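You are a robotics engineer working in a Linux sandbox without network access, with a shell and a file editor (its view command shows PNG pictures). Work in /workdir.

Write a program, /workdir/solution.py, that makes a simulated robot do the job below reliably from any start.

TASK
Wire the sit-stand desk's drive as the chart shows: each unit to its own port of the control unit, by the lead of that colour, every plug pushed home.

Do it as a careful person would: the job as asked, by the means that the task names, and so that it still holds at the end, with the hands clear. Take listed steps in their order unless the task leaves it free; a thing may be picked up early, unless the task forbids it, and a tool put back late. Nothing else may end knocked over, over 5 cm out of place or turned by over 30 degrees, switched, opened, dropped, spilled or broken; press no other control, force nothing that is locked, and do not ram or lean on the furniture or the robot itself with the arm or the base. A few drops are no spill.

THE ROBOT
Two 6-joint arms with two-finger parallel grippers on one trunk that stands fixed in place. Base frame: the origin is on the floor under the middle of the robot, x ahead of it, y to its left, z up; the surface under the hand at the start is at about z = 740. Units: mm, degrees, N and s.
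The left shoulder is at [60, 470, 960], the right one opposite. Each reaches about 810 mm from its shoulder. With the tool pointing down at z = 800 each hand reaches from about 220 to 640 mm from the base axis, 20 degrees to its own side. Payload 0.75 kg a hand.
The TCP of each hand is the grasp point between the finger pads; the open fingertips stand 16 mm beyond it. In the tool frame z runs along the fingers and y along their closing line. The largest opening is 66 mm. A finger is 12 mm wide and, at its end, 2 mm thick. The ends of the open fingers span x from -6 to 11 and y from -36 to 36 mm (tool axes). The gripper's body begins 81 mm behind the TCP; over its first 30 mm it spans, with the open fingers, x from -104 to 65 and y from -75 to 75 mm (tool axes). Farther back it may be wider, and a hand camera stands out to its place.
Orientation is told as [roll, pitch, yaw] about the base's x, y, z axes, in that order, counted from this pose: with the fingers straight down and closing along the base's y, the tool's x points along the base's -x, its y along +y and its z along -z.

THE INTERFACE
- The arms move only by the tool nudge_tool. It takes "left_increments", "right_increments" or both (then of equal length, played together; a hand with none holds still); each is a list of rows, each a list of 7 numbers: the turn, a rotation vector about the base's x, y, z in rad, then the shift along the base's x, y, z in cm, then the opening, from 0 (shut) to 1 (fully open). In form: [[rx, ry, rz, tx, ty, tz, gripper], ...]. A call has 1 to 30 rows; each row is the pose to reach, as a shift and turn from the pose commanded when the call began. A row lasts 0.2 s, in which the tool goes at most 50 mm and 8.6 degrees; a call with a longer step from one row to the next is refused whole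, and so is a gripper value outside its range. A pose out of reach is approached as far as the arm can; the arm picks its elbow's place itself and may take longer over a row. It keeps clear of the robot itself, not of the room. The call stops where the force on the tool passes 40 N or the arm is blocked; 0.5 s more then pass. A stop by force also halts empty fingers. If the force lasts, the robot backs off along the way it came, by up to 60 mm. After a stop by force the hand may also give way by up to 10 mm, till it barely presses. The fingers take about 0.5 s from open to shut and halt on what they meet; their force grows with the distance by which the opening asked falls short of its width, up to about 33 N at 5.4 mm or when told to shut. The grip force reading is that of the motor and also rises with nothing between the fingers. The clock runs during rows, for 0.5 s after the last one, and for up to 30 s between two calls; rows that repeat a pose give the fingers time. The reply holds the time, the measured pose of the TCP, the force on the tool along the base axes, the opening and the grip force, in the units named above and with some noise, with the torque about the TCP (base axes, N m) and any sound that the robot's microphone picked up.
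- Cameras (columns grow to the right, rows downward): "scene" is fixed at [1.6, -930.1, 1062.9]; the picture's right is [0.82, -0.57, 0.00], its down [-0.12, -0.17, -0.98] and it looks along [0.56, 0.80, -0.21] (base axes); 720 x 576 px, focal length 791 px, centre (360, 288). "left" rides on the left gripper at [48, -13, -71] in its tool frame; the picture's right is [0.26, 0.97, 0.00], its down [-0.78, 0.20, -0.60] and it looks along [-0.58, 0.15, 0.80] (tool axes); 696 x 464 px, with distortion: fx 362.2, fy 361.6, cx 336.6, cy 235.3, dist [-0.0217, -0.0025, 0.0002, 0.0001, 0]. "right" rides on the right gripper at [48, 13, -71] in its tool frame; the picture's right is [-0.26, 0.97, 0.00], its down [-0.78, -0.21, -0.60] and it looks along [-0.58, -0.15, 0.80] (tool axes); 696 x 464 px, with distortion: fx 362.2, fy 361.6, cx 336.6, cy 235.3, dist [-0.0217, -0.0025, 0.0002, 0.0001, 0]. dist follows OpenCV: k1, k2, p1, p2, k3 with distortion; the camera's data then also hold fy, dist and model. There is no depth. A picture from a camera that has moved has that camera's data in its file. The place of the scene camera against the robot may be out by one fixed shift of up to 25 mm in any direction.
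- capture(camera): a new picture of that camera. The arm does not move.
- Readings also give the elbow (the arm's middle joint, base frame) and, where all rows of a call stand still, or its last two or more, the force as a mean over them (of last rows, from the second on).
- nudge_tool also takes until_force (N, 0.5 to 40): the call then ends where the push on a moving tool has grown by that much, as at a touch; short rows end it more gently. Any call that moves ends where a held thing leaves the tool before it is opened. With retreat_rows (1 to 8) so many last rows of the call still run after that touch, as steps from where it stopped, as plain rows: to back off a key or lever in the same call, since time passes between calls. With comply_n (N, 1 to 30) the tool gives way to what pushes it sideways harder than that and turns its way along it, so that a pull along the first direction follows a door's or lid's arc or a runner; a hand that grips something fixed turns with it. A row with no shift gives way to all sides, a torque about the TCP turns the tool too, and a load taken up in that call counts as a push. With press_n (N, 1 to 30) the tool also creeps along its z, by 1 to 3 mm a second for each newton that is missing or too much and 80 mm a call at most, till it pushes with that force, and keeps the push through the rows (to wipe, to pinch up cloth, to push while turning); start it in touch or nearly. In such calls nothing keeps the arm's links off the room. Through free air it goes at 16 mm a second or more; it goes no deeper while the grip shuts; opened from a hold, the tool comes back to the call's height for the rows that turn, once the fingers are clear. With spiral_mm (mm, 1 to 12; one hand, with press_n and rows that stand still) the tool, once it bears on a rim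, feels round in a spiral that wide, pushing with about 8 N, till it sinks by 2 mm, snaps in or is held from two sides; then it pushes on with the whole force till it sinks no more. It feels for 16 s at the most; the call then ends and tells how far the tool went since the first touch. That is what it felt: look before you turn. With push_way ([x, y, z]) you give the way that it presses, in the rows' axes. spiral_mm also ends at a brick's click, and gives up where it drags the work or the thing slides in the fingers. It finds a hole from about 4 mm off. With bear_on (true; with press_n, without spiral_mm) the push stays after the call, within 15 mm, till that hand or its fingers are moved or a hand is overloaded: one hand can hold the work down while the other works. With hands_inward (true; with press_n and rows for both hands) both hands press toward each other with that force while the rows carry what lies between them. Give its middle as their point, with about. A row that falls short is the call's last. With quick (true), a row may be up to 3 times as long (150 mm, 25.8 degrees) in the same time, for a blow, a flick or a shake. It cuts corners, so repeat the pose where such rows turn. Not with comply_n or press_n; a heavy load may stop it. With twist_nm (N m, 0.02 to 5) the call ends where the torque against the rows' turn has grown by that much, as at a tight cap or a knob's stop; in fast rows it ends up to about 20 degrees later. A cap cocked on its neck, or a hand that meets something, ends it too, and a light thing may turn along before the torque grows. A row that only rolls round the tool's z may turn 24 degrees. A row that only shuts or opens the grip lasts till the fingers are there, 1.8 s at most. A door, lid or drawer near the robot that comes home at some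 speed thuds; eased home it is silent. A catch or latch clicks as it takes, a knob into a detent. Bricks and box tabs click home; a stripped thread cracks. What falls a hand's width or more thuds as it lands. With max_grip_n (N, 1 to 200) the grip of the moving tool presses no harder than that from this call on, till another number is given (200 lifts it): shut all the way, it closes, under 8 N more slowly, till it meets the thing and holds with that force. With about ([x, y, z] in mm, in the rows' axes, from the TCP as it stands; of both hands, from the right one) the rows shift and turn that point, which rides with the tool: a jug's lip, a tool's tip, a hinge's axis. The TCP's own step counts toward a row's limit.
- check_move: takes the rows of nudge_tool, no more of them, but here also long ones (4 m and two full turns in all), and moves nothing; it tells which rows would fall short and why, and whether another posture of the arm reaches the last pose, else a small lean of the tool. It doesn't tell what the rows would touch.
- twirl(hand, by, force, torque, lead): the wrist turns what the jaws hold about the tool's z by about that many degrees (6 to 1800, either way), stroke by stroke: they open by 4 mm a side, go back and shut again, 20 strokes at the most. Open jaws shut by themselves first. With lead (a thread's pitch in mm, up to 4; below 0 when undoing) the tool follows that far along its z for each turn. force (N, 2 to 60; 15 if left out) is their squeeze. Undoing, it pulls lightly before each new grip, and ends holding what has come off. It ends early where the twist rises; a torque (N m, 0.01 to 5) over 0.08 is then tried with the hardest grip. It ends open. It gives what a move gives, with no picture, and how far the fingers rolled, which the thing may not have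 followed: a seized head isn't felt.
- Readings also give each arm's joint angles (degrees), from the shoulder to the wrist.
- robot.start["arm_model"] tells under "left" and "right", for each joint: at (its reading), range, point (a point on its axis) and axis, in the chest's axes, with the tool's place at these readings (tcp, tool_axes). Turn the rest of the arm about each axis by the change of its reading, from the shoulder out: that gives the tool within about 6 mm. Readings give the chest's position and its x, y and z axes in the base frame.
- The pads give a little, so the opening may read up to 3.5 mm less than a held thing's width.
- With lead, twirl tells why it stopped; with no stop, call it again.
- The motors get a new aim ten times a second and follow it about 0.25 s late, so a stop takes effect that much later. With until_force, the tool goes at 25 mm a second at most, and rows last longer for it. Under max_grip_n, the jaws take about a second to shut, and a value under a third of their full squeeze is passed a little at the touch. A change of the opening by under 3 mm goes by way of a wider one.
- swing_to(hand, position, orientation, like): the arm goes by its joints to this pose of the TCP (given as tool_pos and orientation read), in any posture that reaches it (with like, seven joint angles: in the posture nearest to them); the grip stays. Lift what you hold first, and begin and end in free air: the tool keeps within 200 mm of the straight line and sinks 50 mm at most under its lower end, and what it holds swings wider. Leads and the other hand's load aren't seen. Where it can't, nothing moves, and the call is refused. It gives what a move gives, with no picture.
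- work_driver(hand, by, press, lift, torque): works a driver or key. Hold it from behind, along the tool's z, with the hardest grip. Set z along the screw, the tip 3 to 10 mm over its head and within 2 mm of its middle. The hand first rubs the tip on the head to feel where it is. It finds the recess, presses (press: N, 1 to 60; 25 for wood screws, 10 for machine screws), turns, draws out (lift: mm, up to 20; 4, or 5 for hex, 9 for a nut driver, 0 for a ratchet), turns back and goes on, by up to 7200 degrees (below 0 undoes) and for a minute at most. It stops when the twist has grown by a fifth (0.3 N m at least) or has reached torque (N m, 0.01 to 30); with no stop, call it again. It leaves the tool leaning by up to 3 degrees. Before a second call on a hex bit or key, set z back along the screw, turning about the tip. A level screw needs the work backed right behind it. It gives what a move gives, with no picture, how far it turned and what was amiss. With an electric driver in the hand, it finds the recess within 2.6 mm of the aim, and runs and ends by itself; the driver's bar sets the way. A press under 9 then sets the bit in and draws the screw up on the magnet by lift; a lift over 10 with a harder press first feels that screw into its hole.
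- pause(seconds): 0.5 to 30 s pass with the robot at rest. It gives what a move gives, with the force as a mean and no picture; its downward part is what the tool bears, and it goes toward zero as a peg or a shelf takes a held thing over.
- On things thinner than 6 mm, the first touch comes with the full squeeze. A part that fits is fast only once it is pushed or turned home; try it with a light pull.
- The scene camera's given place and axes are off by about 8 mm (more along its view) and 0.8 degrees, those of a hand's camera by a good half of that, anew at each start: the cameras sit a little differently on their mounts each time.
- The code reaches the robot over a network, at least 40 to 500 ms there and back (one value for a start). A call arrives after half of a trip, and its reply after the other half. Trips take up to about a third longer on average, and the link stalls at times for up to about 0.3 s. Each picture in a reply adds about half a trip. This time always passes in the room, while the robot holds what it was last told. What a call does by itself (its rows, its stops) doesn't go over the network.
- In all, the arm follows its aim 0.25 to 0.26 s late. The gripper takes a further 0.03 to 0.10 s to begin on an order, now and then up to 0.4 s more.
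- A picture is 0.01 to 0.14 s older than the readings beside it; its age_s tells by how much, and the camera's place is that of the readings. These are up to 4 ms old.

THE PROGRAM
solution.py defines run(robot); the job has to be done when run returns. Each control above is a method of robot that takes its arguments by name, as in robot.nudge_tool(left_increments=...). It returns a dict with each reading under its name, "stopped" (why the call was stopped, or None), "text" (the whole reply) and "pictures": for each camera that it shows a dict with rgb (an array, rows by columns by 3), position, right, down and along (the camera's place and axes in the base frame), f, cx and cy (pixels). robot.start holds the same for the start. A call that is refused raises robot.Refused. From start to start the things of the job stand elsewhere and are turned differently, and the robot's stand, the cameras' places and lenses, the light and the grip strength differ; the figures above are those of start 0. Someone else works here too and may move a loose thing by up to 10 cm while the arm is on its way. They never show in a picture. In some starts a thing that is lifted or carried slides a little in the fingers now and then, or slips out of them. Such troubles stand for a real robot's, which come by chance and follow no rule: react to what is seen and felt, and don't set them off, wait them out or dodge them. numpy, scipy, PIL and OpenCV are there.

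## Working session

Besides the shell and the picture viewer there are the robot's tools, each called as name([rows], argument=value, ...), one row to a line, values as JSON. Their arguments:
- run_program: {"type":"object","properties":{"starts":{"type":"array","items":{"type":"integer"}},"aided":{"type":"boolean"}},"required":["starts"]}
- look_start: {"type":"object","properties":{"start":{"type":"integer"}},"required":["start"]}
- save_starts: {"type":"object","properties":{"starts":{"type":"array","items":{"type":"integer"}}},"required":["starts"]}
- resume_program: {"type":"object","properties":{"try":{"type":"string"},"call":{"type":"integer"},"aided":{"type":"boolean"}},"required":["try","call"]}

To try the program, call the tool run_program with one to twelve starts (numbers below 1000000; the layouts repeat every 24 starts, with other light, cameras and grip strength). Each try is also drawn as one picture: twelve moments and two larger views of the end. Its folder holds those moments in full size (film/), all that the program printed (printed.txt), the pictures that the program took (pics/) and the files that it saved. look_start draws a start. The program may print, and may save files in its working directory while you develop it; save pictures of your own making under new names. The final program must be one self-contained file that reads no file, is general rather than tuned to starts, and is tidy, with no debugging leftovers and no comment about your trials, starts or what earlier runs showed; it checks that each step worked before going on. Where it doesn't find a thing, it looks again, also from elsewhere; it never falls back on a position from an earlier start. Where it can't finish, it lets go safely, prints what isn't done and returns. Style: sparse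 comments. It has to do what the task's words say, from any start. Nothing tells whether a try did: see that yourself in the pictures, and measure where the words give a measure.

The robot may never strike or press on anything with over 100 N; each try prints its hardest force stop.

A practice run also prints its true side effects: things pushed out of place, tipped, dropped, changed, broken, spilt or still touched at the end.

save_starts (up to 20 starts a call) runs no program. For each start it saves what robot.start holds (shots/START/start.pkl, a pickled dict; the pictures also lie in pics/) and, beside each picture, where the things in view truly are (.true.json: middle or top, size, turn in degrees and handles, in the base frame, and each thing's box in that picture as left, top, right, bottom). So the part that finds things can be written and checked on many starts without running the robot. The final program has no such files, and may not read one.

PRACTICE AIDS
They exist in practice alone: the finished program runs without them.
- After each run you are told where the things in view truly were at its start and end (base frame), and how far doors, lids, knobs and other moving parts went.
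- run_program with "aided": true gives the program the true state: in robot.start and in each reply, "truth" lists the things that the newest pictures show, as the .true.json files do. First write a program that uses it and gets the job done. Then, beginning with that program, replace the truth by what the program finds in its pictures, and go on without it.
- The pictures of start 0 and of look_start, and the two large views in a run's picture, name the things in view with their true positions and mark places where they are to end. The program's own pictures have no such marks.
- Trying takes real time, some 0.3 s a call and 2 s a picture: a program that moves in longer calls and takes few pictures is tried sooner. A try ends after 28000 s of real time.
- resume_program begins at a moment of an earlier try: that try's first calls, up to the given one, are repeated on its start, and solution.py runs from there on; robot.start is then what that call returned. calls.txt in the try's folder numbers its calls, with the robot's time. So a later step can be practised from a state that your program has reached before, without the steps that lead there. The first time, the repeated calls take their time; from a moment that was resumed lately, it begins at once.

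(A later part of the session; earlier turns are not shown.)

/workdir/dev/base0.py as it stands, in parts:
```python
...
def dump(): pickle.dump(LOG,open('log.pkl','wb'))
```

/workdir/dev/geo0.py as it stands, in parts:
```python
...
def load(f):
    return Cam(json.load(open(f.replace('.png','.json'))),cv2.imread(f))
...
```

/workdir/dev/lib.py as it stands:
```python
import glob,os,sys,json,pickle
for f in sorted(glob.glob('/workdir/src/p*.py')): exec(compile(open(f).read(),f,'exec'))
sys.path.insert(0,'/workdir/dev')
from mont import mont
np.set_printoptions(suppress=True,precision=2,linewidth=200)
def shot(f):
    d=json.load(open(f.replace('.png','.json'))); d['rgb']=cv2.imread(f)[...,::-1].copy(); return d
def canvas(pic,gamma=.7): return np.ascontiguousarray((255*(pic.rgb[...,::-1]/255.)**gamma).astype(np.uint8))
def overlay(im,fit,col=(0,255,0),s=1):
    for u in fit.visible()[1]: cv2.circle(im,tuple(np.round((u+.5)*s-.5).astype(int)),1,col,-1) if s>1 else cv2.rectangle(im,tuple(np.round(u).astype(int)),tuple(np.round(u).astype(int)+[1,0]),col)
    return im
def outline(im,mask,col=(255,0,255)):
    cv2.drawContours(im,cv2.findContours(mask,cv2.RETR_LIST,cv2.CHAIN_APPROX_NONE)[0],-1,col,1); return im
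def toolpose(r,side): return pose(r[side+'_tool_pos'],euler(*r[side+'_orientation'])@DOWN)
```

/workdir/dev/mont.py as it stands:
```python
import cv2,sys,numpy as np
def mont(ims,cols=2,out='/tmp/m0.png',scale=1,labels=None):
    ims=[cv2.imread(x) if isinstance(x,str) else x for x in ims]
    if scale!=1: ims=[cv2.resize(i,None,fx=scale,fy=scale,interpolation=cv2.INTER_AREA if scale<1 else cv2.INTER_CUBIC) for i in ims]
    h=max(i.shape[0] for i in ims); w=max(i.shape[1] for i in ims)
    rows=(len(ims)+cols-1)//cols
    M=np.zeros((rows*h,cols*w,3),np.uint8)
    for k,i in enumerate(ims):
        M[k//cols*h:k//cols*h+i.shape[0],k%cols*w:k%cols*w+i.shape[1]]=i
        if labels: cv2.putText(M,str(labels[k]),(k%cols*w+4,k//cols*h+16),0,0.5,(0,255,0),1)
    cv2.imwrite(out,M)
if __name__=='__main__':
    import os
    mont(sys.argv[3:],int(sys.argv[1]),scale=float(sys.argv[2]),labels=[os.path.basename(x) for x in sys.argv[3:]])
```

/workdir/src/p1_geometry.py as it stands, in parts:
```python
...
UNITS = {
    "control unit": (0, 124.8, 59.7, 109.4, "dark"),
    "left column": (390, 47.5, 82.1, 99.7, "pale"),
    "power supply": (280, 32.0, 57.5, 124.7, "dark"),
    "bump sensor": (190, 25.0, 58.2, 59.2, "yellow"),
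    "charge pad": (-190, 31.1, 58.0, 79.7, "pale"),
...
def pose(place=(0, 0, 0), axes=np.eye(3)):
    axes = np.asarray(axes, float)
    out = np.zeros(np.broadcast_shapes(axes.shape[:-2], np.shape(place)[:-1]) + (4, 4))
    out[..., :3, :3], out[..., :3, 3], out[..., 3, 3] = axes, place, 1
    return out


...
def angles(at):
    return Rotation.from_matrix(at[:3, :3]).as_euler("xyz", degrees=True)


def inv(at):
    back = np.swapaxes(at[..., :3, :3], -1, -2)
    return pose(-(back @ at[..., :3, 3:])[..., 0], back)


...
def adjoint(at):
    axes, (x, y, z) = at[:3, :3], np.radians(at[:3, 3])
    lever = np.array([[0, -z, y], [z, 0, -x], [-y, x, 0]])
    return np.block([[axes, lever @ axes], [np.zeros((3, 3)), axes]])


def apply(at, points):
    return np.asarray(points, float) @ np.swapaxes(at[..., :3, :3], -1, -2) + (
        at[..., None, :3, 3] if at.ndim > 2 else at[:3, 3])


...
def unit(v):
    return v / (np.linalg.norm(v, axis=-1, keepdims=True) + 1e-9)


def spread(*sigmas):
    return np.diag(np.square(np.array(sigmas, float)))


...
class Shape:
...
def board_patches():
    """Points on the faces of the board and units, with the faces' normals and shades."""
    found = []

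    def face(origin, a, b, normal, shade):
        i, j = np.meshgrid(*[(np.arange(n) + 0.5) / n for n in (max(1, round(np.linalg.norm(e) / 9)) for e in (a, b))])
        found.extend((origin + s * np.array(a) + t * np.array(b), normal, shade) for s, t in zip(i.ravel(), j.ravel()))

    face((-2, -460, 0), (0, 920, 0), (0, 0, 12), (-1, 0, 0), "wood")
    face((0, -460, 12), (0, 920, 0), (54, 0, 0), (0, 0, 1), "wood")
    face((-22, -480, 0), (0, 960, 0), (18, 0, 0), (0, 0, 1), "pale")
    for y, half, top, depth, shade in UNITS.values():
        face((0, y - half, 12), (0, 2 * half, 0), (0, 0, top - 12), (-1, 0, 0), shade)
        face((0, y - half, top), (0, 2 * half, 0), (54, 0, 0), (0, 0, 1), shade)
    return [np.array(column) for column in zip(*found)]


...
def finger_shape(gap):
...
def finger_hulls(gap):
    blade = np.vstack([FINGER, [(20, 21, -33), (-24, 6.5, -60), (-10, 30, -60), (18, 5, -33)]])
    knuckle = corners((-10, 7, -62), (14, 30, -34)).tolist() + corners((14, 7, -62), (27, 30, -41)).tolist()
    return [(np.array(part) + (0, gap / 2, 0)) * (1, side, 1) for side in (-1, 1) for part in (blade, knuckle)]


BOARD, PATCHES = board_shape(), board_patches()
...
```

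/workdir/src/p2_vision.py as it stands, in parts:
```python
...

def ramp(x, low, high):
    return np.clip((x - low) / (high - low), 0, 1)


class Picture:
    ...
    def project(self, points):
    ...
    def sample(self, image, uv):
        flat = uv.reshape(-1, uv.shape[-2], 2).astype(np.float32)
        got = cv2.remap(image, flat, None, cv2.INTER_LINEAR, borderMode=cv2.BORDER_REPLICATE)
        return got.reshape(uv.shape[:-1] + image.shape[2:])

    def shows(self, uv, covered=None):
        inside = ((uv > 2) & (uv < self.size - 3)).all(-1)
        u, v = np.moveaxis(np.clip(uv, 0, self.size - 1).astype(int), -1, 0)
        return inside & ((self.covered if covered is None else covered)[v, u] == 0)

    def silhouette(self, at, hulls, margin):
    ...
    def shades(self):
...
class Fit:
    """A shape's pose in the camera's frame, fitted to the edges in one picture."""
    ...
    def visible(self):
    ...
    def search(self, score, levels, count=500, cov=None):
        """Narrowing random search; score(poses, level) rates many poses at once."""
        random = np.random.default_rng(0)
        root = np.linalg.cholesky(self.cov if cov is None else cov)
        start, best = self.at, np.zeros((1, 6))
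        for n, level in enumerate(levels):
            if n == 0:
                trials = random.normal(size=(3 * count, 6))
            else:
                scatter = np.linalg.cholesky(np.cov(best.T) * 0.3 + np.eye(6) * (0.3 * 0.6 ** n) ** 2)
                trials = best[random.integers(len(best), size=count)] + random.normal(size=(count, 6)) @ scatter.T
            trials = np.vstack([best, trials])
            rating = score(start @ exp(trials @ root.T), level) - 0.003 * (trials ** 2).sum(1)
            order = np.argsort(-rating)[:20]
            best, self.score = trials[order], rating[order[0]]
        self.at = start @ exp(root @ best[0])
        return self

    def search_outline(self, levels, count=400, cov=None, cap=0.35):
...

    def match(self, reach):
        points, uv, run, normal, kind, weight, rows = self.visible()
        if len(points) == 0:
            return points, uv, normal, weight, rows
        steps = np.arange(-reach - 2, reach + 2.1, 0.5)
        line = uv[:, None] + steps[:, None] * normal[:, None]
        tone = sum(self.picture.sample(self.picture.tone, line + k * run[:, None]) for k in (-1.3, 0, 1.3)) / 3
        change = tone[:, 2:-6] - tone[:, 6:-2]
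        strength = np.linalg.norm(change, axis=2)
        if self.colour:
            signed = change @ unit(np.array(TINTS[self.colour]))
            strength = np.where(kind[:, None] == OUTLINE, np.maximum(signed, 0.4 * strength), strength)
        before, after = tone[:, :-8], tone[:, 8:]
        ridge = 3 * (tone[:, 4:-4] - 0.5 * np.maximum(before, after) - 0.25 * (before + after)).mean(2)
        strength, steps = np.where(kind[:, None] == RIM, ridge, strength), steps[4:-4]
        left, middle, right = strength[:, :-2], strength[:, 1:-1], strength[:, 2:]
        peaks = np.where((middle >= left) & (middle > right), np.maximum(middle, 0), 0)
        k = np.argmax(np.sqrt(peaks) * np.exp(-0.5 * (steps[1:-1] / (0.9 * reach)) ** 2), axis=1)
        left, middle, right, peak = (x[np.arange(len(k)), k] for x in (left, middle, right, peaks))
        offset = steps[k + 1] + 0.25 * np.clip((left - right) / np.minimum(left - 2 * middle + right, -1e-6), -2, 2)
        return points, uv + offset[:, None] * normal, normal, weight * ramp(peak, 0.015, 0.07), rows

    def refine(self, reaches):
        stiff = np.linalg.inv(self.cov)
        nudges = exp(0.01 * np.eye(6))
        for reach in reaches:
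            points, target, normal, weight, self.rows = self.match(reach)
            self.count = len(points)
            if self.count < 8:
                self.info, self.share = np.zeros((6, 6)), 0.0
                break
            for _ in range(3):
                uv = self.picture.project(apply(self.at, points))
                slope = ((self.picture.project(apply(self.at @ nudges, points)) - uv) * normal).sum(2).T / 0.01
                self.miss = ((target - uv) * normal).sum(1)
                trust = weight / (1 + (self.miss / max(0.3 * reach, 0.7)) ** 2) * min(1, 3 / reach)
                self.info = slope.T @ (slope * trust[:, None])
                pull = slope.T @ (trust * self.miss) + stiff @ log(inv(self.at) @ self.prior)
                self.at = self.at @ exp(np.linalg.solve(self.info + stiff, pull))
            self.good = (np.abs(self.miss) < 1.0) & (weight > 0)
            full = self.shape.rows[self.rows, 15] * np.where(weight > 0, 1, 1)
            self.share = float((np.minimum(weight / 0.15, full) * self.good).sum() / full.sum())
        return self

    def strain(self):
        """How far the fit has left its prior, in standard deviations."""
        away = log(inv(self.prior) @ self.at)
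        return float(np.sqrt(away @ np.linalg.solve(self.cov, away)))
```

```bash
cd /workdir; python3 - <<'E'
import re
s=open('src/p2_vision.py').read()
s=s.replace("full = self.shape.rows[self.rows, 15] * np.where(weight > 0, 1, 1)","full = self.shape.rows[self.rows, 15]")
s+='''
    def search_board(self, levels=(12, 9, 6, 4, 3, 2), count=900):
        points, _, shade = PATCHES
        picture, maps = self.picture, self.picture.shades()
        near = np.linalg.norm(apply(self.at, points), axis=1) < self.farthest + 100
        chosen = np.random.default_rng(0).permutation(np.nonzero(near)[0])[:420]
        worth = {"wood": 1.0, "yellow": 2.0, "dark": 1.0, "pale": 0.5}

        def score(poses, level):
            total = 0
            for name, image in maps.items():
                part = points[chosen[shade[chosen] == name]]
                if len(part):
                    votes = np.where(picture.covered, 0, 2 * image - 1).astype(np.float32)
                    votes = np.pad(cv2.GaussianBlur(votes, (0, 0), 0.6 * level), 1)
                    total = total + worth[name] * picture.sample(votes, picture.project(apply(poses, part)) + 1).sum(1)
            return 3 * total / len(chosen)

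        return self.search(score, levels, count) if len(chosen) > 20 else self
'''
open('src/p2_vision.py','w').write(s)
s=open('src/p1_geometry.py').read()
s=s.replace('''    face((0, -460, 12), (0, 920, 0), (54, 0, 0), (0, 0, 1), "wood")
''','''    sides = sorted([-460, 460] + [y + k * half for y, half, *_ in UNITS.values() for k in (-1, 1)])
    for low, high in zip(sides[::2], sides[1::2]):
        face((0, low, 12), (0, high - low, 0), (36, 0, 0), (0, 0, 1), "wood")
''')
open('src/p1_geometry.py','w').write(s)
E
cat >> dev/lib.py <<'E'
def start_pic(i,side):
    st=pickle.load(open(f'/workdir/shots/{i}/start.pkl','rb'))
    pic=Picture(st['pictures'][side]); given=inv(toolpose(st,side))@pic.read
    Ad=adjoint(given); cov=Ad@spread(3,3,4,1,1,1)@Ad.T
    f=Fit(pic,finger_shape(st[side+'_finger_gap']),inv(given),cov,'black')
    f.search_outline((12,8,6,4,3,2),cap=.15).refine((4,3,2,2))
    pic.covered=pic.silhouette(f.at,finger_hulls(st[side+'_finger_gap']),4)
    return st,pic,f
E
cat > dev/t_board.py <<'E'
exec(open('/workdir/dev/lib.py').read())
import time
ims=[];out={}
for i in range(24):
    for side in ('left','right'):
        st,pic,ff=start_pic(i,side)
        t=time.time()
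        B=pose((540,-50,740)); prior=inv(pic.read)@B
        Ad=adjoint(inv(prior))
        cov=spread(45,110,3,.2,.2,5)+Ad@spread(8,8,8,3,3,3)@Ad.T
        f=Fit(pic,BOARD,prior,cov,farthest=620).search_board()
        f.refine((6,4,3,2,2))
        W=pic.read@f.at
        print(i,side,W[:3,3],angles(W),round(f.score,2),round(f.share,2),f.count,round(f.strain(),1),round(time.time()-t,2))
        ims.append(overlay(canvas(pic),f)); out[i,side]=(f.at,f.share,f.count)
pickle.dump(out,open('/tmp/boards.pkl','wb'))
mont(ims[:24],6,'/tmp/m0.png',scale=.48);mont(ims[24:],6,'/tmp/m1.png',scale=.48)
E
python3 dev/t_board.py
```

```text
0 left [ 535.13 -166.45  733.37] [-2.33  0.3  -1.02] 0.71 0.48 657 1.6 0.97
0 right [ 523.55 -166.87  728.1 ] [-2.76  1.    5.57] 0.87 0.71 843 1.7 1.01
1 left [448.85 -74.74 688.73] [ 6.55 10.61  3.37] 0.69 0.39 617 4.5 0.99
1 right [445.45 -77.89 716.44] [-4.23  0.33  0.21] 0.85 0.48 981 2.7 1.36
2 left [521.52  -5.22 732.66] [0.08 1.11 0.71] 0.99 0.95 762 0.6 1.21
2 right [544.77 -16.17 742.2 ] [ 1.27 -1.15 -2.53] 0.58 0.95 756 1.0 0.92
3 left [ 541.55 -154.66  731.06] [ 4.38  1.62 -3.29] 0.67 0.65 698 2.1 1.74
3 right [ 517.05 -184.44  721.31] [-2.2   2.4   0.96] 0.8 0.88 817 1.6 1.19
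4 left [475.67 -17.85 700.88] [2.91 9.33 0.69] 0.73 0.44 693 3.7 0.94
4 right [505.     3.68 725.54] [-0.27  0.74 -2.74] 0.86 0.53 905 1.6 0.91
5 left [502.3  -73.05 728.59] [1.39 8.96 3.04] 0.7 0.44 709 4.9 1.01
5 right [485.22 -55.01 730.65] [-0.5   0.93  0.28] 0.55 0.61 704 1.2 0.89
6 left [497.48  -4.14 711.4 ] [6.17 5.27 1.79] 0.87 0.39 768 3.6 0.9
6 right [490.18  -6.54 716.86] [-3.18  2.37  0.52] 0.77 0.54 753 2.0 0.94
7 left [512.18 -46.03 720.03] [3.6  0.29 3.42] 0.72 0.56 647 1.9 0.91
7 right [481.5  -68.12 736.51] [-0.72  0.27 -0.15] 0.58 0.88 733 1.3 0.93
8 left [ 541.59 -170.97  724.79] [-0.17  2.59  2.01] 0.53 0.51 679 1.6 0.93
8 right [ 590.26 -172.57  685.07] [-7.17  3.67 -3.59] 0.76 0.54 716 3.6 0.99
9 left [493.39 -36.12 730.23] [ 4.29 -0.33 -0.44] 0.77 0.85 627 1.8 0.98
9 right [494.9  -83.81 708.88] [-2.91  3.66 -5.53] 0.68 0.59 693 2.1 0.96
10 left [476.71 -76.87 709.44] [0.17 4.45 1.01] 0.77 0.57 733 1.8 1.04
10 right [474.49 -45.22 756.87] [ 5.08  2.61 -4.45] 0.91 0.86 1063 2.7 0.86
11 left [488.37 -41.59 731.78] [0.53 1.25 4.16] 0.8 0.92 676 1.3 0.9
11 right [512.19 -84.25 713.34] [2.65 1.87 2.74] 0.51 0.43 567 3.2 0.94
12 left [520.89  25.04 739.12] [-3.93  4.43  4.06] 0.87 0.88 687 2.3 0.91
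12 right [551.07  41.62 750.76] [-0.13 -3.27  0.31] 0.6 0.96 779 1.6 0.89
13 left [ 475.89 -122.51  724.81] [-2.09  3.92  1.48] 0.73 0.53 588 1.9 0.89
13 right [ 498.89 -143.08  718.77] [-1.6  -2.04  3.4 ] 0.66 0.35 748 3.4 0.89
14 left [ 562.55 -177.32  717.46] [1.26 0.77 0.73] 0.6 0.5 666 2.5 0.99
14 right [ 532.07 -176.39  738.38] [-1.62 -0.03  1.42] 0.81 0.94 839 1.3 0.87
15 left [550.67  -8.77 731.39] [1.04 0.12 1.84] 0.65 0.56 617 0.8 0.93
15 right [539.64  -6.05 741.92] [ 1.29  0.15 -0.06] 0.64 0.94 732 0.5 0.94
16 left [ 465.03 -166.04  730.92] [-1.62  3.03  0.24] 0.84 0.88 667 2.0 0.92
16 right [ 485.09 -156.52  744.29] [-0.19 -1.09  1.33] 0.73 0.89 709 1.7 0.91
17 left [ 530.67 -119.82  748.18] [-2.24 -0.36  2.27] 0.81 0.92 797 1.1 0.92
17 right [ 537.69 -106.3   735.32] [-5.83 -1.49  0.42] 0.67 0.56 787 2.1 0.94
18 left [ 547.39 -164.86  709.87] [2.39 3.32 1.5 ] 0.69 0.52 675 2.3 0.9
18 right [ 554.2  -154.76  761.19] [ 3.52 -3.23 -4.6 ] 0.71 0.94 663 2.2 0.95
19 left [ 520.14 -168.67  736.01] [-3.19  2.46 -5.26] 0.26 0.53 638 1.9 0.9
19 right [ 550.86 -152.42  751.15] [-0.3  -3.98  2.95] 0.65 0.9 719 1.8 0.9
20 left [ 551.97 -100.53  722.87] [2.05 3.18 3.31] 0.75 0.51 693 1.6 0.93
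20 right [ 551.63 -145.5   708.71] [-9.04 -2.86  3.67] 0.83 0.59 908 3.3 0.9
21 left [475.87 -82.83 728.08] [-4.8   3.55 -7.03] 0.66 0.44 704 2.6 0.96
21 right [487.25 -89.63 729.59] [-0.5   1.07 -3.73] 0.64 0.94 622 1.4 0.89
22 left [496.97  40.9  690.7 ] [1.21 4.84 1.66] 0.98 0.5 717 3.2 0.94
22 right [496.96  31.48 704.77] [-2.95  2.4  -1.37] 0.55 0.59 727 3.2 0.87
23 left [522.93 -44.07 736.46] [-3.26  0.5  -1.9 ] 0.88 0.91 755 1.6 0.87
23 right [535.1   17.15 746.58] [ 1.03 -2.46  5.16] 0.57 0.92 729 1.6 0.95
```

View /tmp/m0.png

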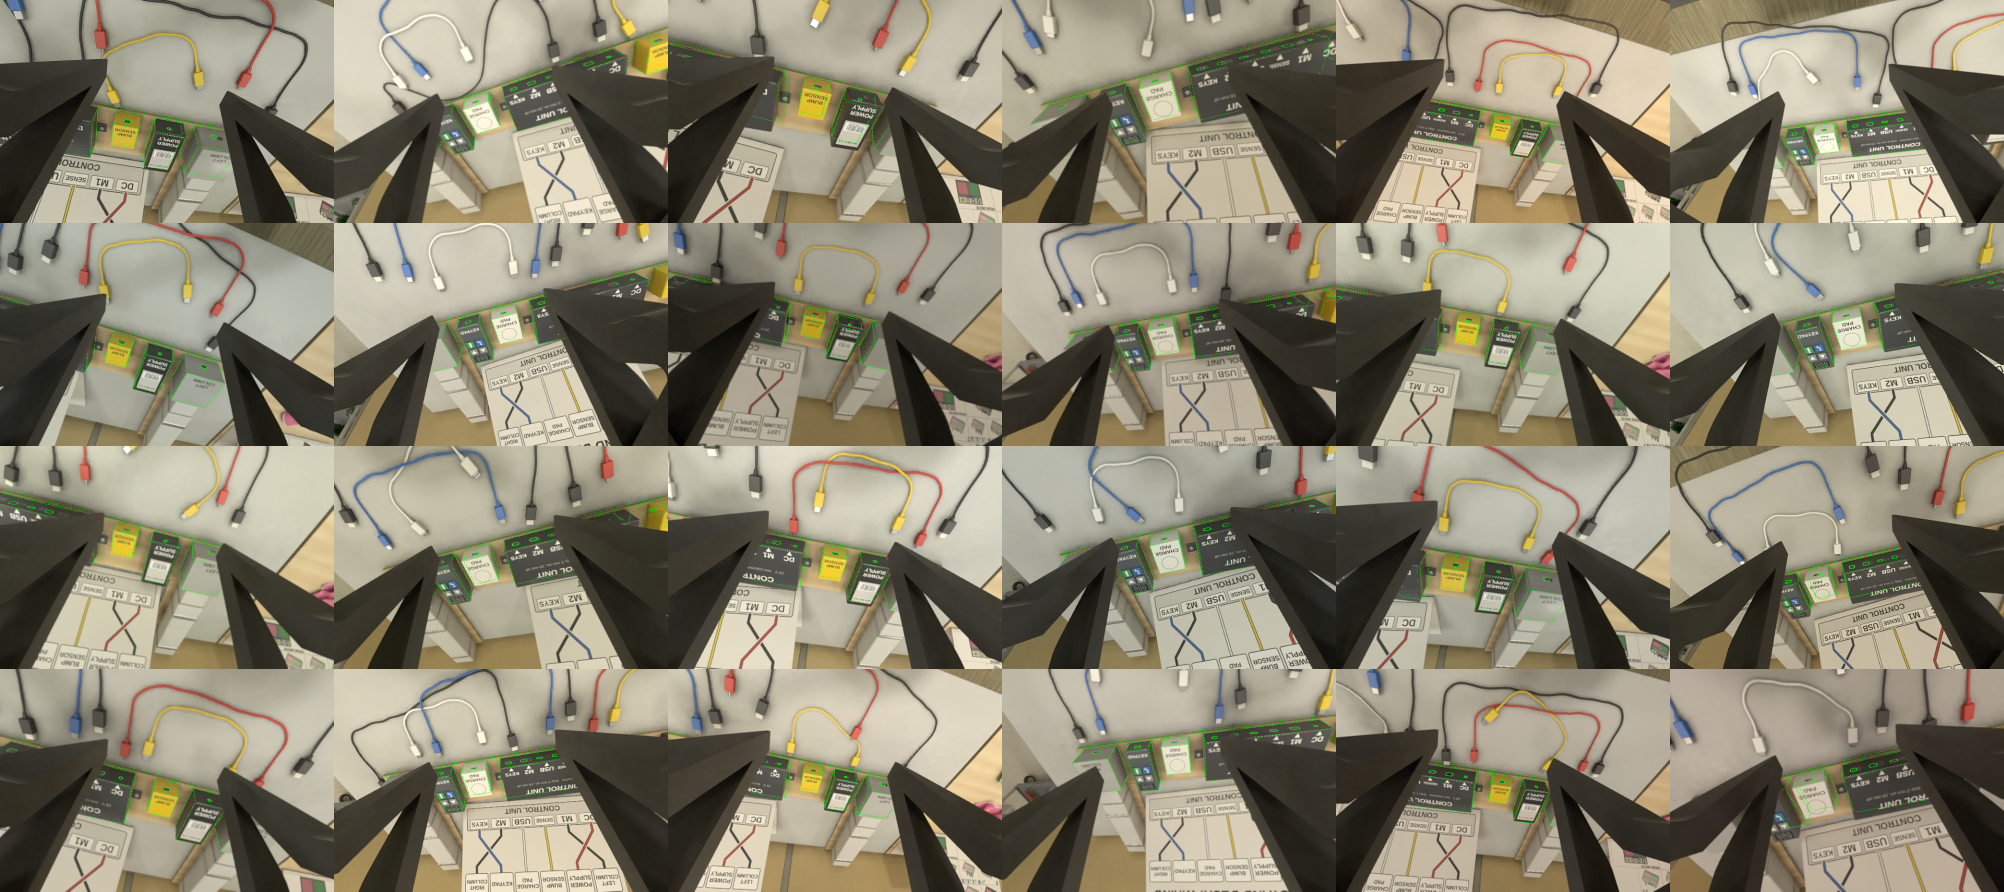

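```bash
cd /workdir; python3 - <<'E'
s=open('src/p2_vision.py').read()
s=s.replace('''    def match(self, reach):''','''    def search_steps(self, levels, count=300, cov=None):
        points, _, _, normal, kind, weight, _ = self.visible()
        chosen = np.random.default_rng(0).permutation(np.nonzero((kind == STEP) & (weight > 0.4))[0])[:260]
        if len(chosen) < 10:
            return self
        points, normal = points[chosen], normal[chosen]
        blurred = {level: cv2.GaussianBlur(self.picture.tone, (0, 0), 0.5 * level) for level in set(levels)}

        def score(poses, level):
            uv = self.picture.project(apply(poses, points))
            inner, outer = (self.picture.sample(blurred[level], uv + k * level * normal) for k in (-0.7, 0.7))
            rise = np.tanh(np.linalg.norm(inner - outer, axis=-1) / 0.25)
            return 3 * np.where(self.picture.shows(uv, self.covered), rise, 0.3).mean(1)

        return self.search(score, levels, count, cov)

    def match(self, reach):''')
open('src/p2_vision.py','w').write(s)
E
cat > dev/t_board.py <<'E'
exec(open('/workdir/dev/lib.py').read())
import time
ims=[];out={};sh=[]
for i in range(24):
    for side in ('left','right'):
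        st,pic,ff=start_pic(i,side)
        t=time.time()
        B=pose((520,-70,740)); prior=inv(pic.read)@B
        Ad=adjoint(inv(prior))
        cov=spread(40,100,3,.2,.2,4)+Ad@spread(8,8,8,3,3,3)@Ad.T
        f=Fit(pic,BOARD,prior,cov,farthest=620).search_board(count=600)
        Ad=adjoint(inv(f.at))
        mid=np.median(f.visible()[0],0); Am=adjoint(pose(mid))
        f.search_steps((6,5,4,3,2,2),cov=Am@spread(4,4,4,2,4,1.5)@Am.T+np.outer(*[np.r_[unit(mid-inv(f.at)[:3,3])*12,0,0,0]]*2))
        f.refine((3,3,2,2))
        W=pic.read@f.at
        print(i,side,W[:3,3],angles(W),round(f.score,2),round(f.share,2),f.count,round(f.strain(),1),round(time.time()-t,2))
        ims.append(overlay(canvas(pic),f)); out[i,side]=(f.at,f.share,f.count); sh.append(f.share)
print(np.sort(sh))
pickle.dump(out,open('/tmp/boards.pkl','wb'))
mont(ims[:24],6,'/tmp/m0.png',scale=.48);mont(ims[24:],6,'/tmp/m1.png',scale=.48)
E
python3 dev/t_board.py
```

```text
0 left [ 528.38 -164.61  738.97] [-0.1   0.06  0.11] 1.73 0.9 637 1.0 0.96
0 right [ 521.52 -166.36  732.06] [-2.08  0.89  5.88] 1.58 0.88 825 1.7 0.87
1 left [430.94 -77.49 730.13] [ 0.14  0.39 -0.58] 1.51 0.63 584 2.3 0.95
1 right [436.64 -72.55 738.69] [-1.99 -1.15  1.2 ] 1.64 0.79 916 2.3 0.99
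2 left [521.52  -5.22 732.65] [0.08 1.1  0.71] 1.97 0.95 762 0.8 0.85
2 right [544.76 -16.17 742.2 ] [ 1.27 -1.16 -2.53] 2.12 0.95 756 1.1 0.91
3 left [ 539.57 -154.55  731.37] [ 4.09 -2.6  -4.33] 1.77 0.94 703 2.4 0.9
3 right [ 517.05 -184.44  721.3 ] [-2.2   2.4   0.96] 1.87 0.88 817 1.5 0.94
4 left [460.56 -21.42 730.11] [-1.17  2.75 -1.13] 1.69 0.86 703 1.5 1.01
4 right [499.92   1.27 734.43] [ 1.9   0.63 -1.54] 1.49 0.61 847 1.2 1.01
5 left [492.21 -74.49 749.37] [-1.74 -1.49  1.29] 1.51 0.88 658 1.3 0.99
5 right [477.22 -53.39 746.7 ] [ 1.39 -0.41  1.27] 1.91 0.91 722 1.2 0.98
6 left [486.57  -5.95 735.01] [ 1.8  -0.81 -0.88] 1.53 0.8 776 1.2 1.01
6 right [474.83  -2.31 745.05] [1.03 0.13 2.94] 1.94 0.91 700 1.5 0.95
7 left [495.19 -53.88 749.65] [-0.3  -1.59  1.14] 1.57 0.7 623 1.1 1.12
7 right [481.51 -68.12 736.51] [-0.72  0.27 -0.15] 2.04 0.88 733 0.9 0.97
8 left [ 528.13 -170.61  742.76] [-1.62  0.91  0.82] 1.64 0.91 640 1.2 1.01
8 right [ 568.62 -171.71  714.99] [-3.92  0.63 -0.73] 1.72 0.59 660 2.3 1.01
9 left [493.05 -36.21 730.86] [ 3.38 -0.43 -1.07] 1.64 0.64 632 1.4 0.96
9 right [476.77 -72.87 745.47] [ 0.71  0.9  -3.43] 2.02 0.95 668 1.6 0.94
10 left [458.97 -79.85 740.09] [-2.18  2.7  -0.48] 1.78 0.89 722 1.8 0.94
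10 right [474.49 -45.22 756.87] [ 5.08  2.61 -4.45] 1.69 0.86 1063 2.7 0.98
11 left [488.33 -41.6  731.82] [0.52 1.25 4.16] 1.92 0.92 676 1.2 0.96
11 right [498.92 -82.25 737.61] [-4.01 -3.23 -0.86] 1.69 0.93 503 2.1 1.0
12 left [527.46  27.56 725.44] [-2.3   6.08  4.97] 1.56 0.64 700 2.8 0.9
12 right [551.07  41.62 750.75] [-0.13 -3.28  0.31] 2.1 0.96 779 1.7 0.96
13 left [ 467.9  -124.75  740.02] [-2.63  2.4   1.17] 1.8 0.87 576 1.7 0.94
13 right [ 483.21 -129.49  740.67] [-3.03 -1.48  2.69] 1.58 0.91 697 1.7 1.08
14 left [ 543.33 -177.01  742.57] [-0.62 -2.29 -0.88] 1.66 0.9 612 1.6 1.15
14 right [ 531.97 -176.36  738.52] [-1.61 -0.03  1.44] 1.96 0.96 835 1.2 1.04
15 left [540.45 -10.71 746.42] [ 0.13 -1.74  1.15] 1.63 0.89 596 0.9 1.03
15 right [539.62  -6.05 741.94] [ 1.29  0.15 -0.05] 1.99 0.94 732 0.9 1.0
16 left [ 465.1  -166.04  730.59] [-1.56  2.97  0.25] 1.73 0.93 666 1.7 0.98
16 right [ 485.09 -156.52  744.29] [-0.19 -1.09  1.33] 2.02 0.89 709 1.4 1.04
17 left [ 530.71 -119.82  748.1 ] [-2.23 -0.4   2.27] 1.81 0.92 798 1.0 1.01
17 right [ 531.67 -102.35  744.5 ] [ 0.13 -0.75  3.89] 1.91 0.94 755 0.9 1.06
18 left [ 529.45 -163.66  732.92] [ 0.68  0.19 -0.19] 1.71 0.91 651 1.2 1.02
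18 right [ 577.96 -165.83  723.4 ] [-0.48 -0.55 -7.15] 1.67 0.57 694 2.8 1.05
19 left [ 525.23 -167.15  729.12] [ 0.63  2.1  -2.3 ] 1.43 0.88 604 1.4 1.04
19 right [ 550.86 -152.42  751.15] [-0.3  -3.98  2.95] 2.02 0.9 719 1.7 1.04
20 left [ 536.62 -105.38  743.19] [0.66 0.16 2.05] 1.69 0.85 662 0.9 1.01
20 right [ 541.45 -141.1   727.74] [-5.71 -3.79  5.37] 1.94 0.89 849 2.6 0.93
21 left [468.53 -80.38 740.88] [-0.57  0.01 -4.2 ] 1.46 0.9 619 1.4 0.95
21 right [487.25 -89.63 729.59] [-0.5   1.07 -3.73] 2.26 0.94 622 1.2 0.98
22 left [474.73  29.64 732.81] [-1.45  0.87  0.12] 1.75 0.91 638 1.9 1.02
22 right [478.03  40.27 736.41] [ 0.28 -0.51  0.75] 2.07 0.97 691 1.7 0.94
23 left [522.94 -44.07 736.45] [-3.26  0.5  -1.9 ] 2.0 0.91 755 1.7 0.93
23 right [535.11  17.14 746.57] [ 1.03 -2.46  5.16] 1.9 0.92 729 1.6 0.84
[0.57 0.59 0.61 0.63 0.64 0.64 0.7  0.79 0.8  0.85 0.86 0.86 0.87 0.88 0.88 0.88 0.88 0.88 0.89 0.89 0.89 0.89 0.9  0.9  0.9  0.9  0.91 0.91 0.91 0.91 0.91 0.91 0.91 0.92 0.92 0.92 0.93 0.93 0.94
 0.94 0.94 0.94 0.95 0.95 0.95 0.96 0.96 0.97]
```

```bash
cd /workdir; python3 - <<'E'
s=open('src/p2_vision.py').read()
s=s.replace("        random = np.random.default_rng(0)\n","")
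s=s.replace("np.random.default_rng(0).permutation","RANDOM.permutation").replace("random.normal","RANDOM.normal").replace("random.integers","RANDOM.integers")
s=s.replace('''

def ramp(''','''RANDOM = np.random.default_rng(0)


def ramp(''')
s+='''

def fit_board(picture, prior, cov, lost=False):
    """The board in the camera's frame, searched for the more widely the worse the fit is."""
    best = Fit(picture, BOARD, prior, cov).refine((8, 6, 4, 3, 2, 2))
    for attempt in range(8 if lost else 4):
        if best.share > 0.84 and not (lost and attempt == 0):
            break
        fit = Fit(picture, BOARD, prior, cov, farthest=620 if lost else 520)
        if attempt % 4 == 0 and (lost or attempt):
            fit.search_board(count=600)
        elif attempt:
            fit.at = best.at
        points = fit.visible()[0]
        if len(points) < 30:
            continue
        middle = np.median(points, axis=0)
        about, sight = adjoint(pose(middle)), np.r_[12 * unit(middle - inv(fit.at)[:3, 3]), 0, 0, 0]
        near = about @ spread(4, 4, 4, 2, 4, 1.5) @ about.T + np.outer(sight, sight)
        fit.search_steps((6, 5, 4, 3, 2, 2), cov=near if lost else np.linalg.inv(np.linalg.inv(near) + np.linalg.inv(4 * cov)))
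        best = max(best, fit.refine((3, 3, 2, 2)), key=lambda f: f.share * min(f.count, 400))
    return best
'''
open('src/p2_vision.py','w').write(s)
E
cat > dev/t_board.py <<'E'
exec(open('/workdir/dev/lib.py').read())
import time
ims=[];out={};sh=[]
for i in range(24):
    for side in ('left','right'):
        st,pic,ff=start_pic(i,side)
        t=time.time()
        B=pose((500,-70,740)); prior=inv(pic.read)@B
        Ad=adjoint(inv(prior))
        cov=spread(45,100,3,.2,.2,4)+Ad@spread(8,8,8,3,3,3)@Ad.T
        f=fit_board(pic,prior,cov,True)
        W=pic.read@f.at
        print(i,side,W[:3,3],angles(W),round(f.score,2),round(f.share,2),f.count,round(f.strain(),1),round(time.time()-t,2))
        ims.append(overlay(canvas(pic),f)); out[i,side]=(f.at,f.share,f.count); sh.append(f.share)
print(np.sort(sh))
pickle.dump(out,open('/tmp/boards.pkl','wb'))
E
python3 dev/t_board.py | cut -c1-100 | awk '{print}' | tail -52
```

```text
0 left [ 528.39 -164.61  738.96] [-0.1   0.06  0.11] 1.81 0.9 637 1.1 0.88
0 right [ 521.52 -166.37  732.06] [-2.08  0.89  5.88] 1.82 0.88 825 1.8 1.02
1 left [424.26 -79.55 744.87] [-1.76 -0.65 -1.45] 1.59 0.82 601 1.8 3.93
1 right [436.64 -72.55 738.69] [-1.98 -1.16  1.2 ] 1.8 0.79 916 1.7 4.04
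2 left [521.52  -5.22 732.65] [0.08 1.1  0.71] 2.0 0.95 762 1.0 1.1
2 right [544.76 -16.17 742.2 ] [ 1.27 -1.16 -2.53] 2.09 0.95 756 1.3 0.97
3 left [ 539.56 -154.55  731.37] [ 4.09 -2.6  -4.33] 1.72 0.93 703 2.4 1.09
3 right [ 517.01 -184.36  721.36] [-2.23  2.38  0.94] 1.79 0.88 879 1.7 0.93
4 left [460.56 -21.41 730.11] [-1.17  2.75 -1.13] 1.88 0.86 703 1.3 1.12
4 right [492.11   4.68 748.94] [ 3.12 -0.71 -0.88] 1.87 0.94 828 1.3 1.09
5 left [492.21 -74.49 749.35] [-1.73 -1.49  1.29] 1.43 0.87 658 0.9 1.08
5 right [477.22 -53.39 746.7 ] [ 1.39 -0.41  1.27] 1.87 0.91 722 0.8 0.89
6 left [486.53  -5.96 735.11] [ 1.78 -0.83 -0.89] 1.61 0.8 741 0.9 3.82
6 right [474.83  -2.31 745.05] [1.03 0.13 2.94] 2.01 0.91 701 1.2 0.9
7 left [497.03 -53.22 746.83] [ 1.29 -1.97  2.05] 1.73 0.86 617 1.0 0.82
7 right [481.51 -68.12 736.51] [-0.72  0.27 -0.15] 1.96 0.88 733 0.5 0.96
8 left [ 528.14 -170.61  742.76] [-1.62  0.91  0.82] 1.74 0.91 640 1.4 1.1
8 right [ 549.28 -163.02  741.77] [-1.11 -2.54  1.44] 2.02 0.96 623 1.6 1.02
9 left [493.38 -36.12 730.24] [ 4.29 -0.33 -0.44] 1.81 0.86 627 1.4 0.83
9 right [476.77 -72.87 745.48] [ 0.71  0.9  -3.43] 1.94 0.95 668 1.3 0.9
10 left [458.98 -79.85 740.08] [-2.18  2.7  -0.48] 1.6 0.89 722 1.5 1.02
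10 right [474.49 -45.22 756.87] [ 5.08  2.61 -4.45] 1.76 0.86 1063 2.5 1.11
11 left [488.43 -41.59 731.69] [0.54 1.25 4.17] 1.84 0.92 682 1.0 1.06
11 right [498.93 -82.25 737.6 ] [-4.01 -3.23 -0.86] 1.92 0.93 503 1.9 1.04
12 left [520.87  25.03 739.15] [-3.93  4.43  4.06] 1.77 0.88 687 2.6 1.07
12 right [551.06  41.62 750.76] [-0.13 -3.28  0.31] 1.97 0.96 779 1.8 1.1
13 left [ 467.93 -124.76  740.07] [-2.65  2.38  1.17] 1.7 0.84 597 1.4 1.06
13 right [ 483.22 -129.49  740.66] [-3.03 -1.48  2.69] 1.86 0.91 697 1.4 3.5
14 left [ 543.33 -177.02  742.63] [-0.63 -2.3  -0.88] 1.67 0.87 642 1.7 1.13
14 right [ 531.97 -176.36  738.51] [-1.61 -0.02  1.44] 2.0 0.96 835 1.4 1.16
15 left [540.45 -10.71 746.41] [ 0.13 -1.74  1.15] 1.94 0.89 596 1.1 0.89
15 right [539.64  -6.05 741.93] [ 1.29  0.15 -0.06] 1.92 0.94 732 1.1 1.09
16 left [ 465.09 -166.04  730.6 ] [-1.56  2.97  0.25] 1.74 0.93 666 1.5 1.15
16 right [ 485.09 -156.52  744.28] [-0.19 -1.09  1.33] 2.02 0.89 709 1.1 1.09
17 left [ 530.7  -119.82  748.1 ] [-2.24 -0.4   2.27] 1.84 0.92 798 1.1 1.16
17 right [ 531.67 -102.34  744.49] [ 0.12 -0.76  3.89] 1.86 0.94 755 1.1 1.25
18 left [ 529.45 -163.66  732.92] [ 0.68  0.19 -0.19] 1.55 0.91 651 1.3 1.16
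18 right [ 554.2  -154.76  761.19] [ 3.52 -3.23 -4.6 ] 2.06 0.94 663 2.2 1.54
19 left [ 525.21 -167.15  729.14] [ 0.63  2.11 -2.3 ] 1.41 0.88 604 1.6 1.12
19 right [ 550.86 -152.42  751.15] [-0.3  -3.98  2.95] 2.06 0.91 719 1.8 1.17
20 left [ 536.62 -105.38  743.18] [0.66 0.16 2.05] 1.7 0.85 662 1.2 1.14
20 right [ 541.45 -141.1   727.74] [-5.71 -3.79  5.37] 1.86 0.89 849 2.6 1.06
21 left [468.53 -80.38 740.89] [-0.57  0.   -4.21] 1.6 0.9 619 1.0 1.1
21 right [487.36 -89.66 729.45] [-0.51  1.03 -3.74] 1.95 0.91 682 1.0 1.22
22 left [474.7   29.65 732.83] [-1.44  0.89  0.12] 1.79 0.92 637 1.7 1.02
22 right [478.03  40.27 736.41] [ 0.28 -0.51  0.75] 1.99 0.97 691 1.4 1.06
23 left [522.95 -44.07 736.44] [-3.26  0.49 -1.9 ] 1.73 0.91 755 1.9 1.06
23 right [535.11  17.14 746.57] [ 1.03 -2.47  5.16] 1.87 0.92 729 1.7 1.08
[0.79 0.8  0.82 0.84 0.85 0.86 0.86 0.86 0.86 0.87 0.87 0.88 0.88 0.88 0.88 0.88 0.89 0.89 0.89 0.89
 0.94 0.94 0.95 0.95 0.95 0.96 0.96 0.96 0.97]
```

```bash
cd /workdir; ls runs/004_start0/pics | grep png | tr '\n' ' '; python3 dev/mont.py 5 0.57 $(ls runs/004_start0/pics/*.png | grep -v scene | sed -n 3,27p); cat dev/ba5.py | head -40; python3 -c "
import pickle; c=pickle.load(open('/tmp/cams4.pkl','rb')); print(type(c), list(c)[:40] if hasattr(c,'keys') else len(c))"
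```

```text
000_left.png 000_right.png 000_scene.png 004_left.png 006_left.png 008_left.png 011_left.png 013_left.png 015_left.png 018_left.png 020_left.png 022_left.png 025_left.png 027_left.png 029_left.png 032_left.png 034_left.png 036_left.png 039_left.png 040_scene.png 042_left.png 050_right.png 052_right.png 054_right.png 057_right.png 059_right.png 061_right.png 064_right.png 066_right.png 068_right.png 071_right.png 073_right.png 075_right.png 078_right.png 080_right.png import sys; sys.path.insert(0,'dev')
from ba0 import *; from kin0 import *
from scipy.optimize import least_squares
np.set_printoptions(suppress=True,precision=2,linewidth=200)
cams,p=pickle.load(open('/tmp/cams4.pkl','rb'))
def grav(K,q):
    t,R,J,O=K.fk(q,True); A=J[3:].T
    cm=[(O[1]+O[2])/2,(O[2]+O[4])/2,t-R[:,2]*120+R[:,0]*10]; ms=[.8,.9,.9]; first=[1,2,5]
    return np.array([sum(np.cross(c-O[j],[0,0,-9.8*m])@A[j] for c,m,f in zip(cm,ms,first) if j<=f)/1000 for j in range(6)])
for side in ('left','right'):
  cs=[c for c in cams if c.side==side]
  for c in cs:
    c.g=grav(c.K,c.q); J=c.K.fk(c.q,True)[2]; c.t=J[:3].T@c.r.get(side+'_mean force',c.r[side+'_contact_force'])*180/np.pi/1000+J[3:].T@c.r[side+'_ft_torque']
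  for mode in range(4):
    def pose(c,x):
        p,R=c.K.fk(c.q+x[:6]+x[17:23]*c.g+x[23:29]*c.t); p=p+R@(c.mp+x[6:9]); R=R@Rot.from_rotvec(np.radians(x[9:12])).as_matrix()@c.mR
        Q=Rot.from_euler('z',-x[15],degrees=True).as_matrix(); return Q@(p-[536,-160,740]-x[12:15])*(1+x[16]),Q@R
    sd=np.r_[[3]*6,[3]*3,[.5]*3,30,30,3,3,.03 if mode==3 else 1e-5,[1 if mode>0 else 1e-4]*6,[1 if mode>1 else 1e-4]*6]
    def err(c,x):
        p,R=pose(c,x); return np.r_[c.p-p,Rot.from_matrix(c.R@R.T).as_rotvec()]
    def res(x):
        return np.r_[np.concatenate([np.linalg.cholesky(np.linalg.inv(np.linalg.inv(c.H)+np.diag([.25]*3+[1e-5]*3))).T@err(c,x) for c in cs]),x/sd]
    s=least_squares(res,np.zeros(29),x_scale=sd); x=s.x; print(side,mode,round(s.cost,1),x[:6],x[6:12],x[12:16],round(x[16],4),x[17:23],x[23:])
    if mode in(0,2):
        for c in cs: e=err(c,x); print('   ',c.id,e[:3],np.degrees(e[3:]),c.q.round(0),c.g.round(1),c.t.round(1))Traceback (most recent call last):
  File "<string>", line 2, in <module>
    import pickle; c=pickle.load(open('/tmp/cams4.pkl','rb')); print(type(c), list(c)[:40] if hasattr(c,'keys') else len(c))
                     ~~~~~~~~~~~^^^^^^^^^^^^^^^^^^^^^^^^^^^^^
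ModuleNotFoundError: No module named 'geo0'
```

View /tmp/m0.png

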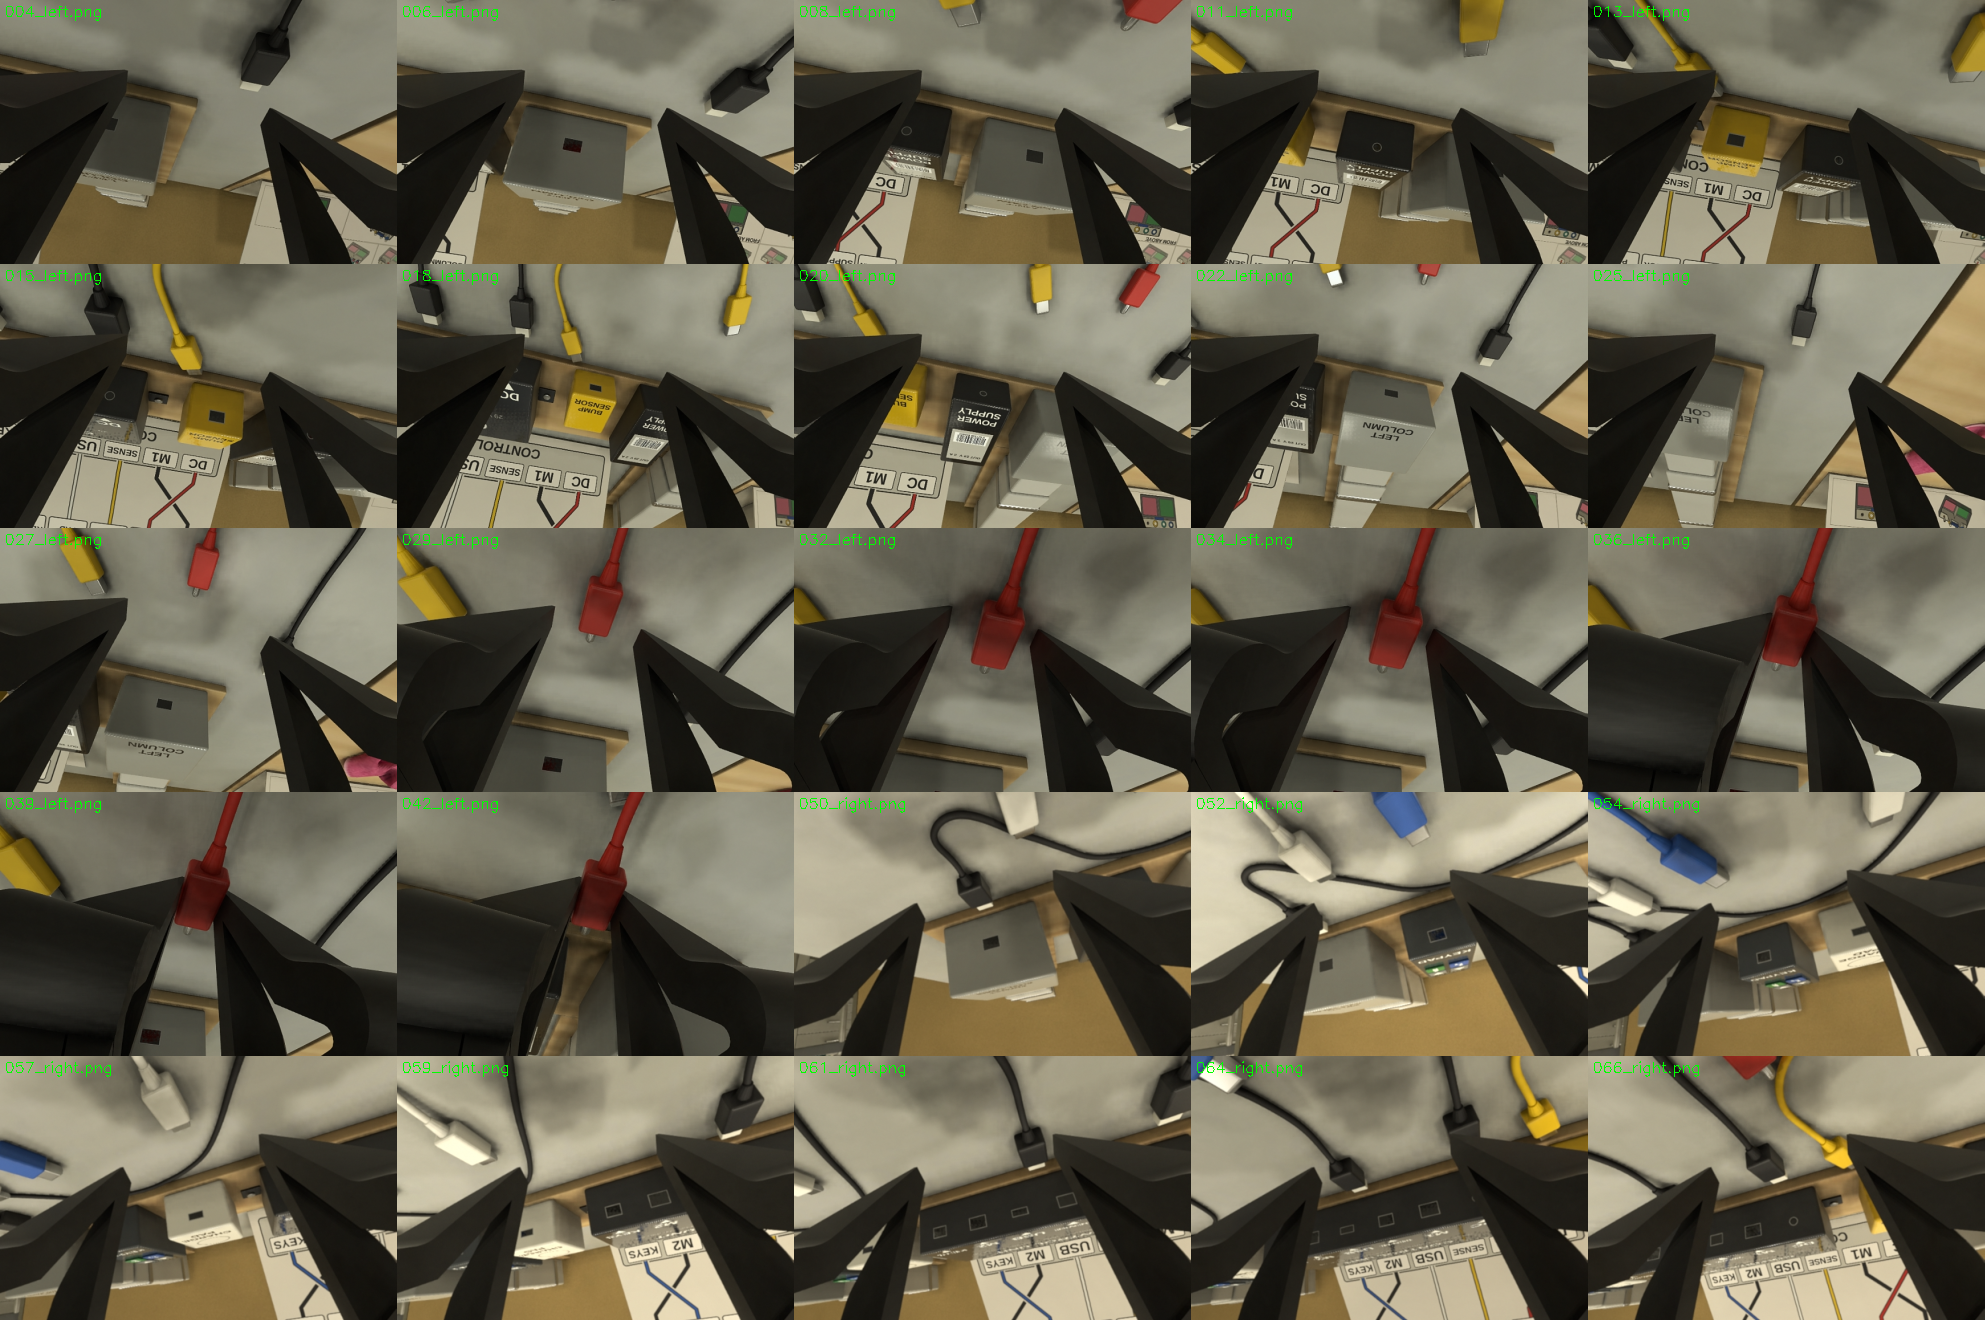

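```bash
cd /workdir; cat > /tmp/z.py <<'E'
exec(open('/workdir/dev/lib.py').read())
def crop(n,x,y,h=80):
    im=cv2.imread(f'runs/004_start0/pics/{n}.png'); im=cv2.copyMakeBorder(im,h,h,h,h,0)
    c=im[y:y+2*h,x:x+2*h]; c=(255*(c/255.)**.6).astype(np.uint8)
    return cv2.resize(c,(480,480),interpolation=cv2.INTER_CUBIC)
mont([crop('032_left',360,180),crop('039_left',360,175),crop('027_left',355,70,60),crop('004_left',465,100),crop('054_right',175,105),crop('057_right',280,70),crop('059_right',110,140),crop('027_left',140,70,60),crop('020_left',435,50,50),crop('022_left',530,140,50),crop('052_right',370,50,60),crop('015_left',320,150,60)],4)
E
python3 /tmp/z.py
```

```text
(no output)
```

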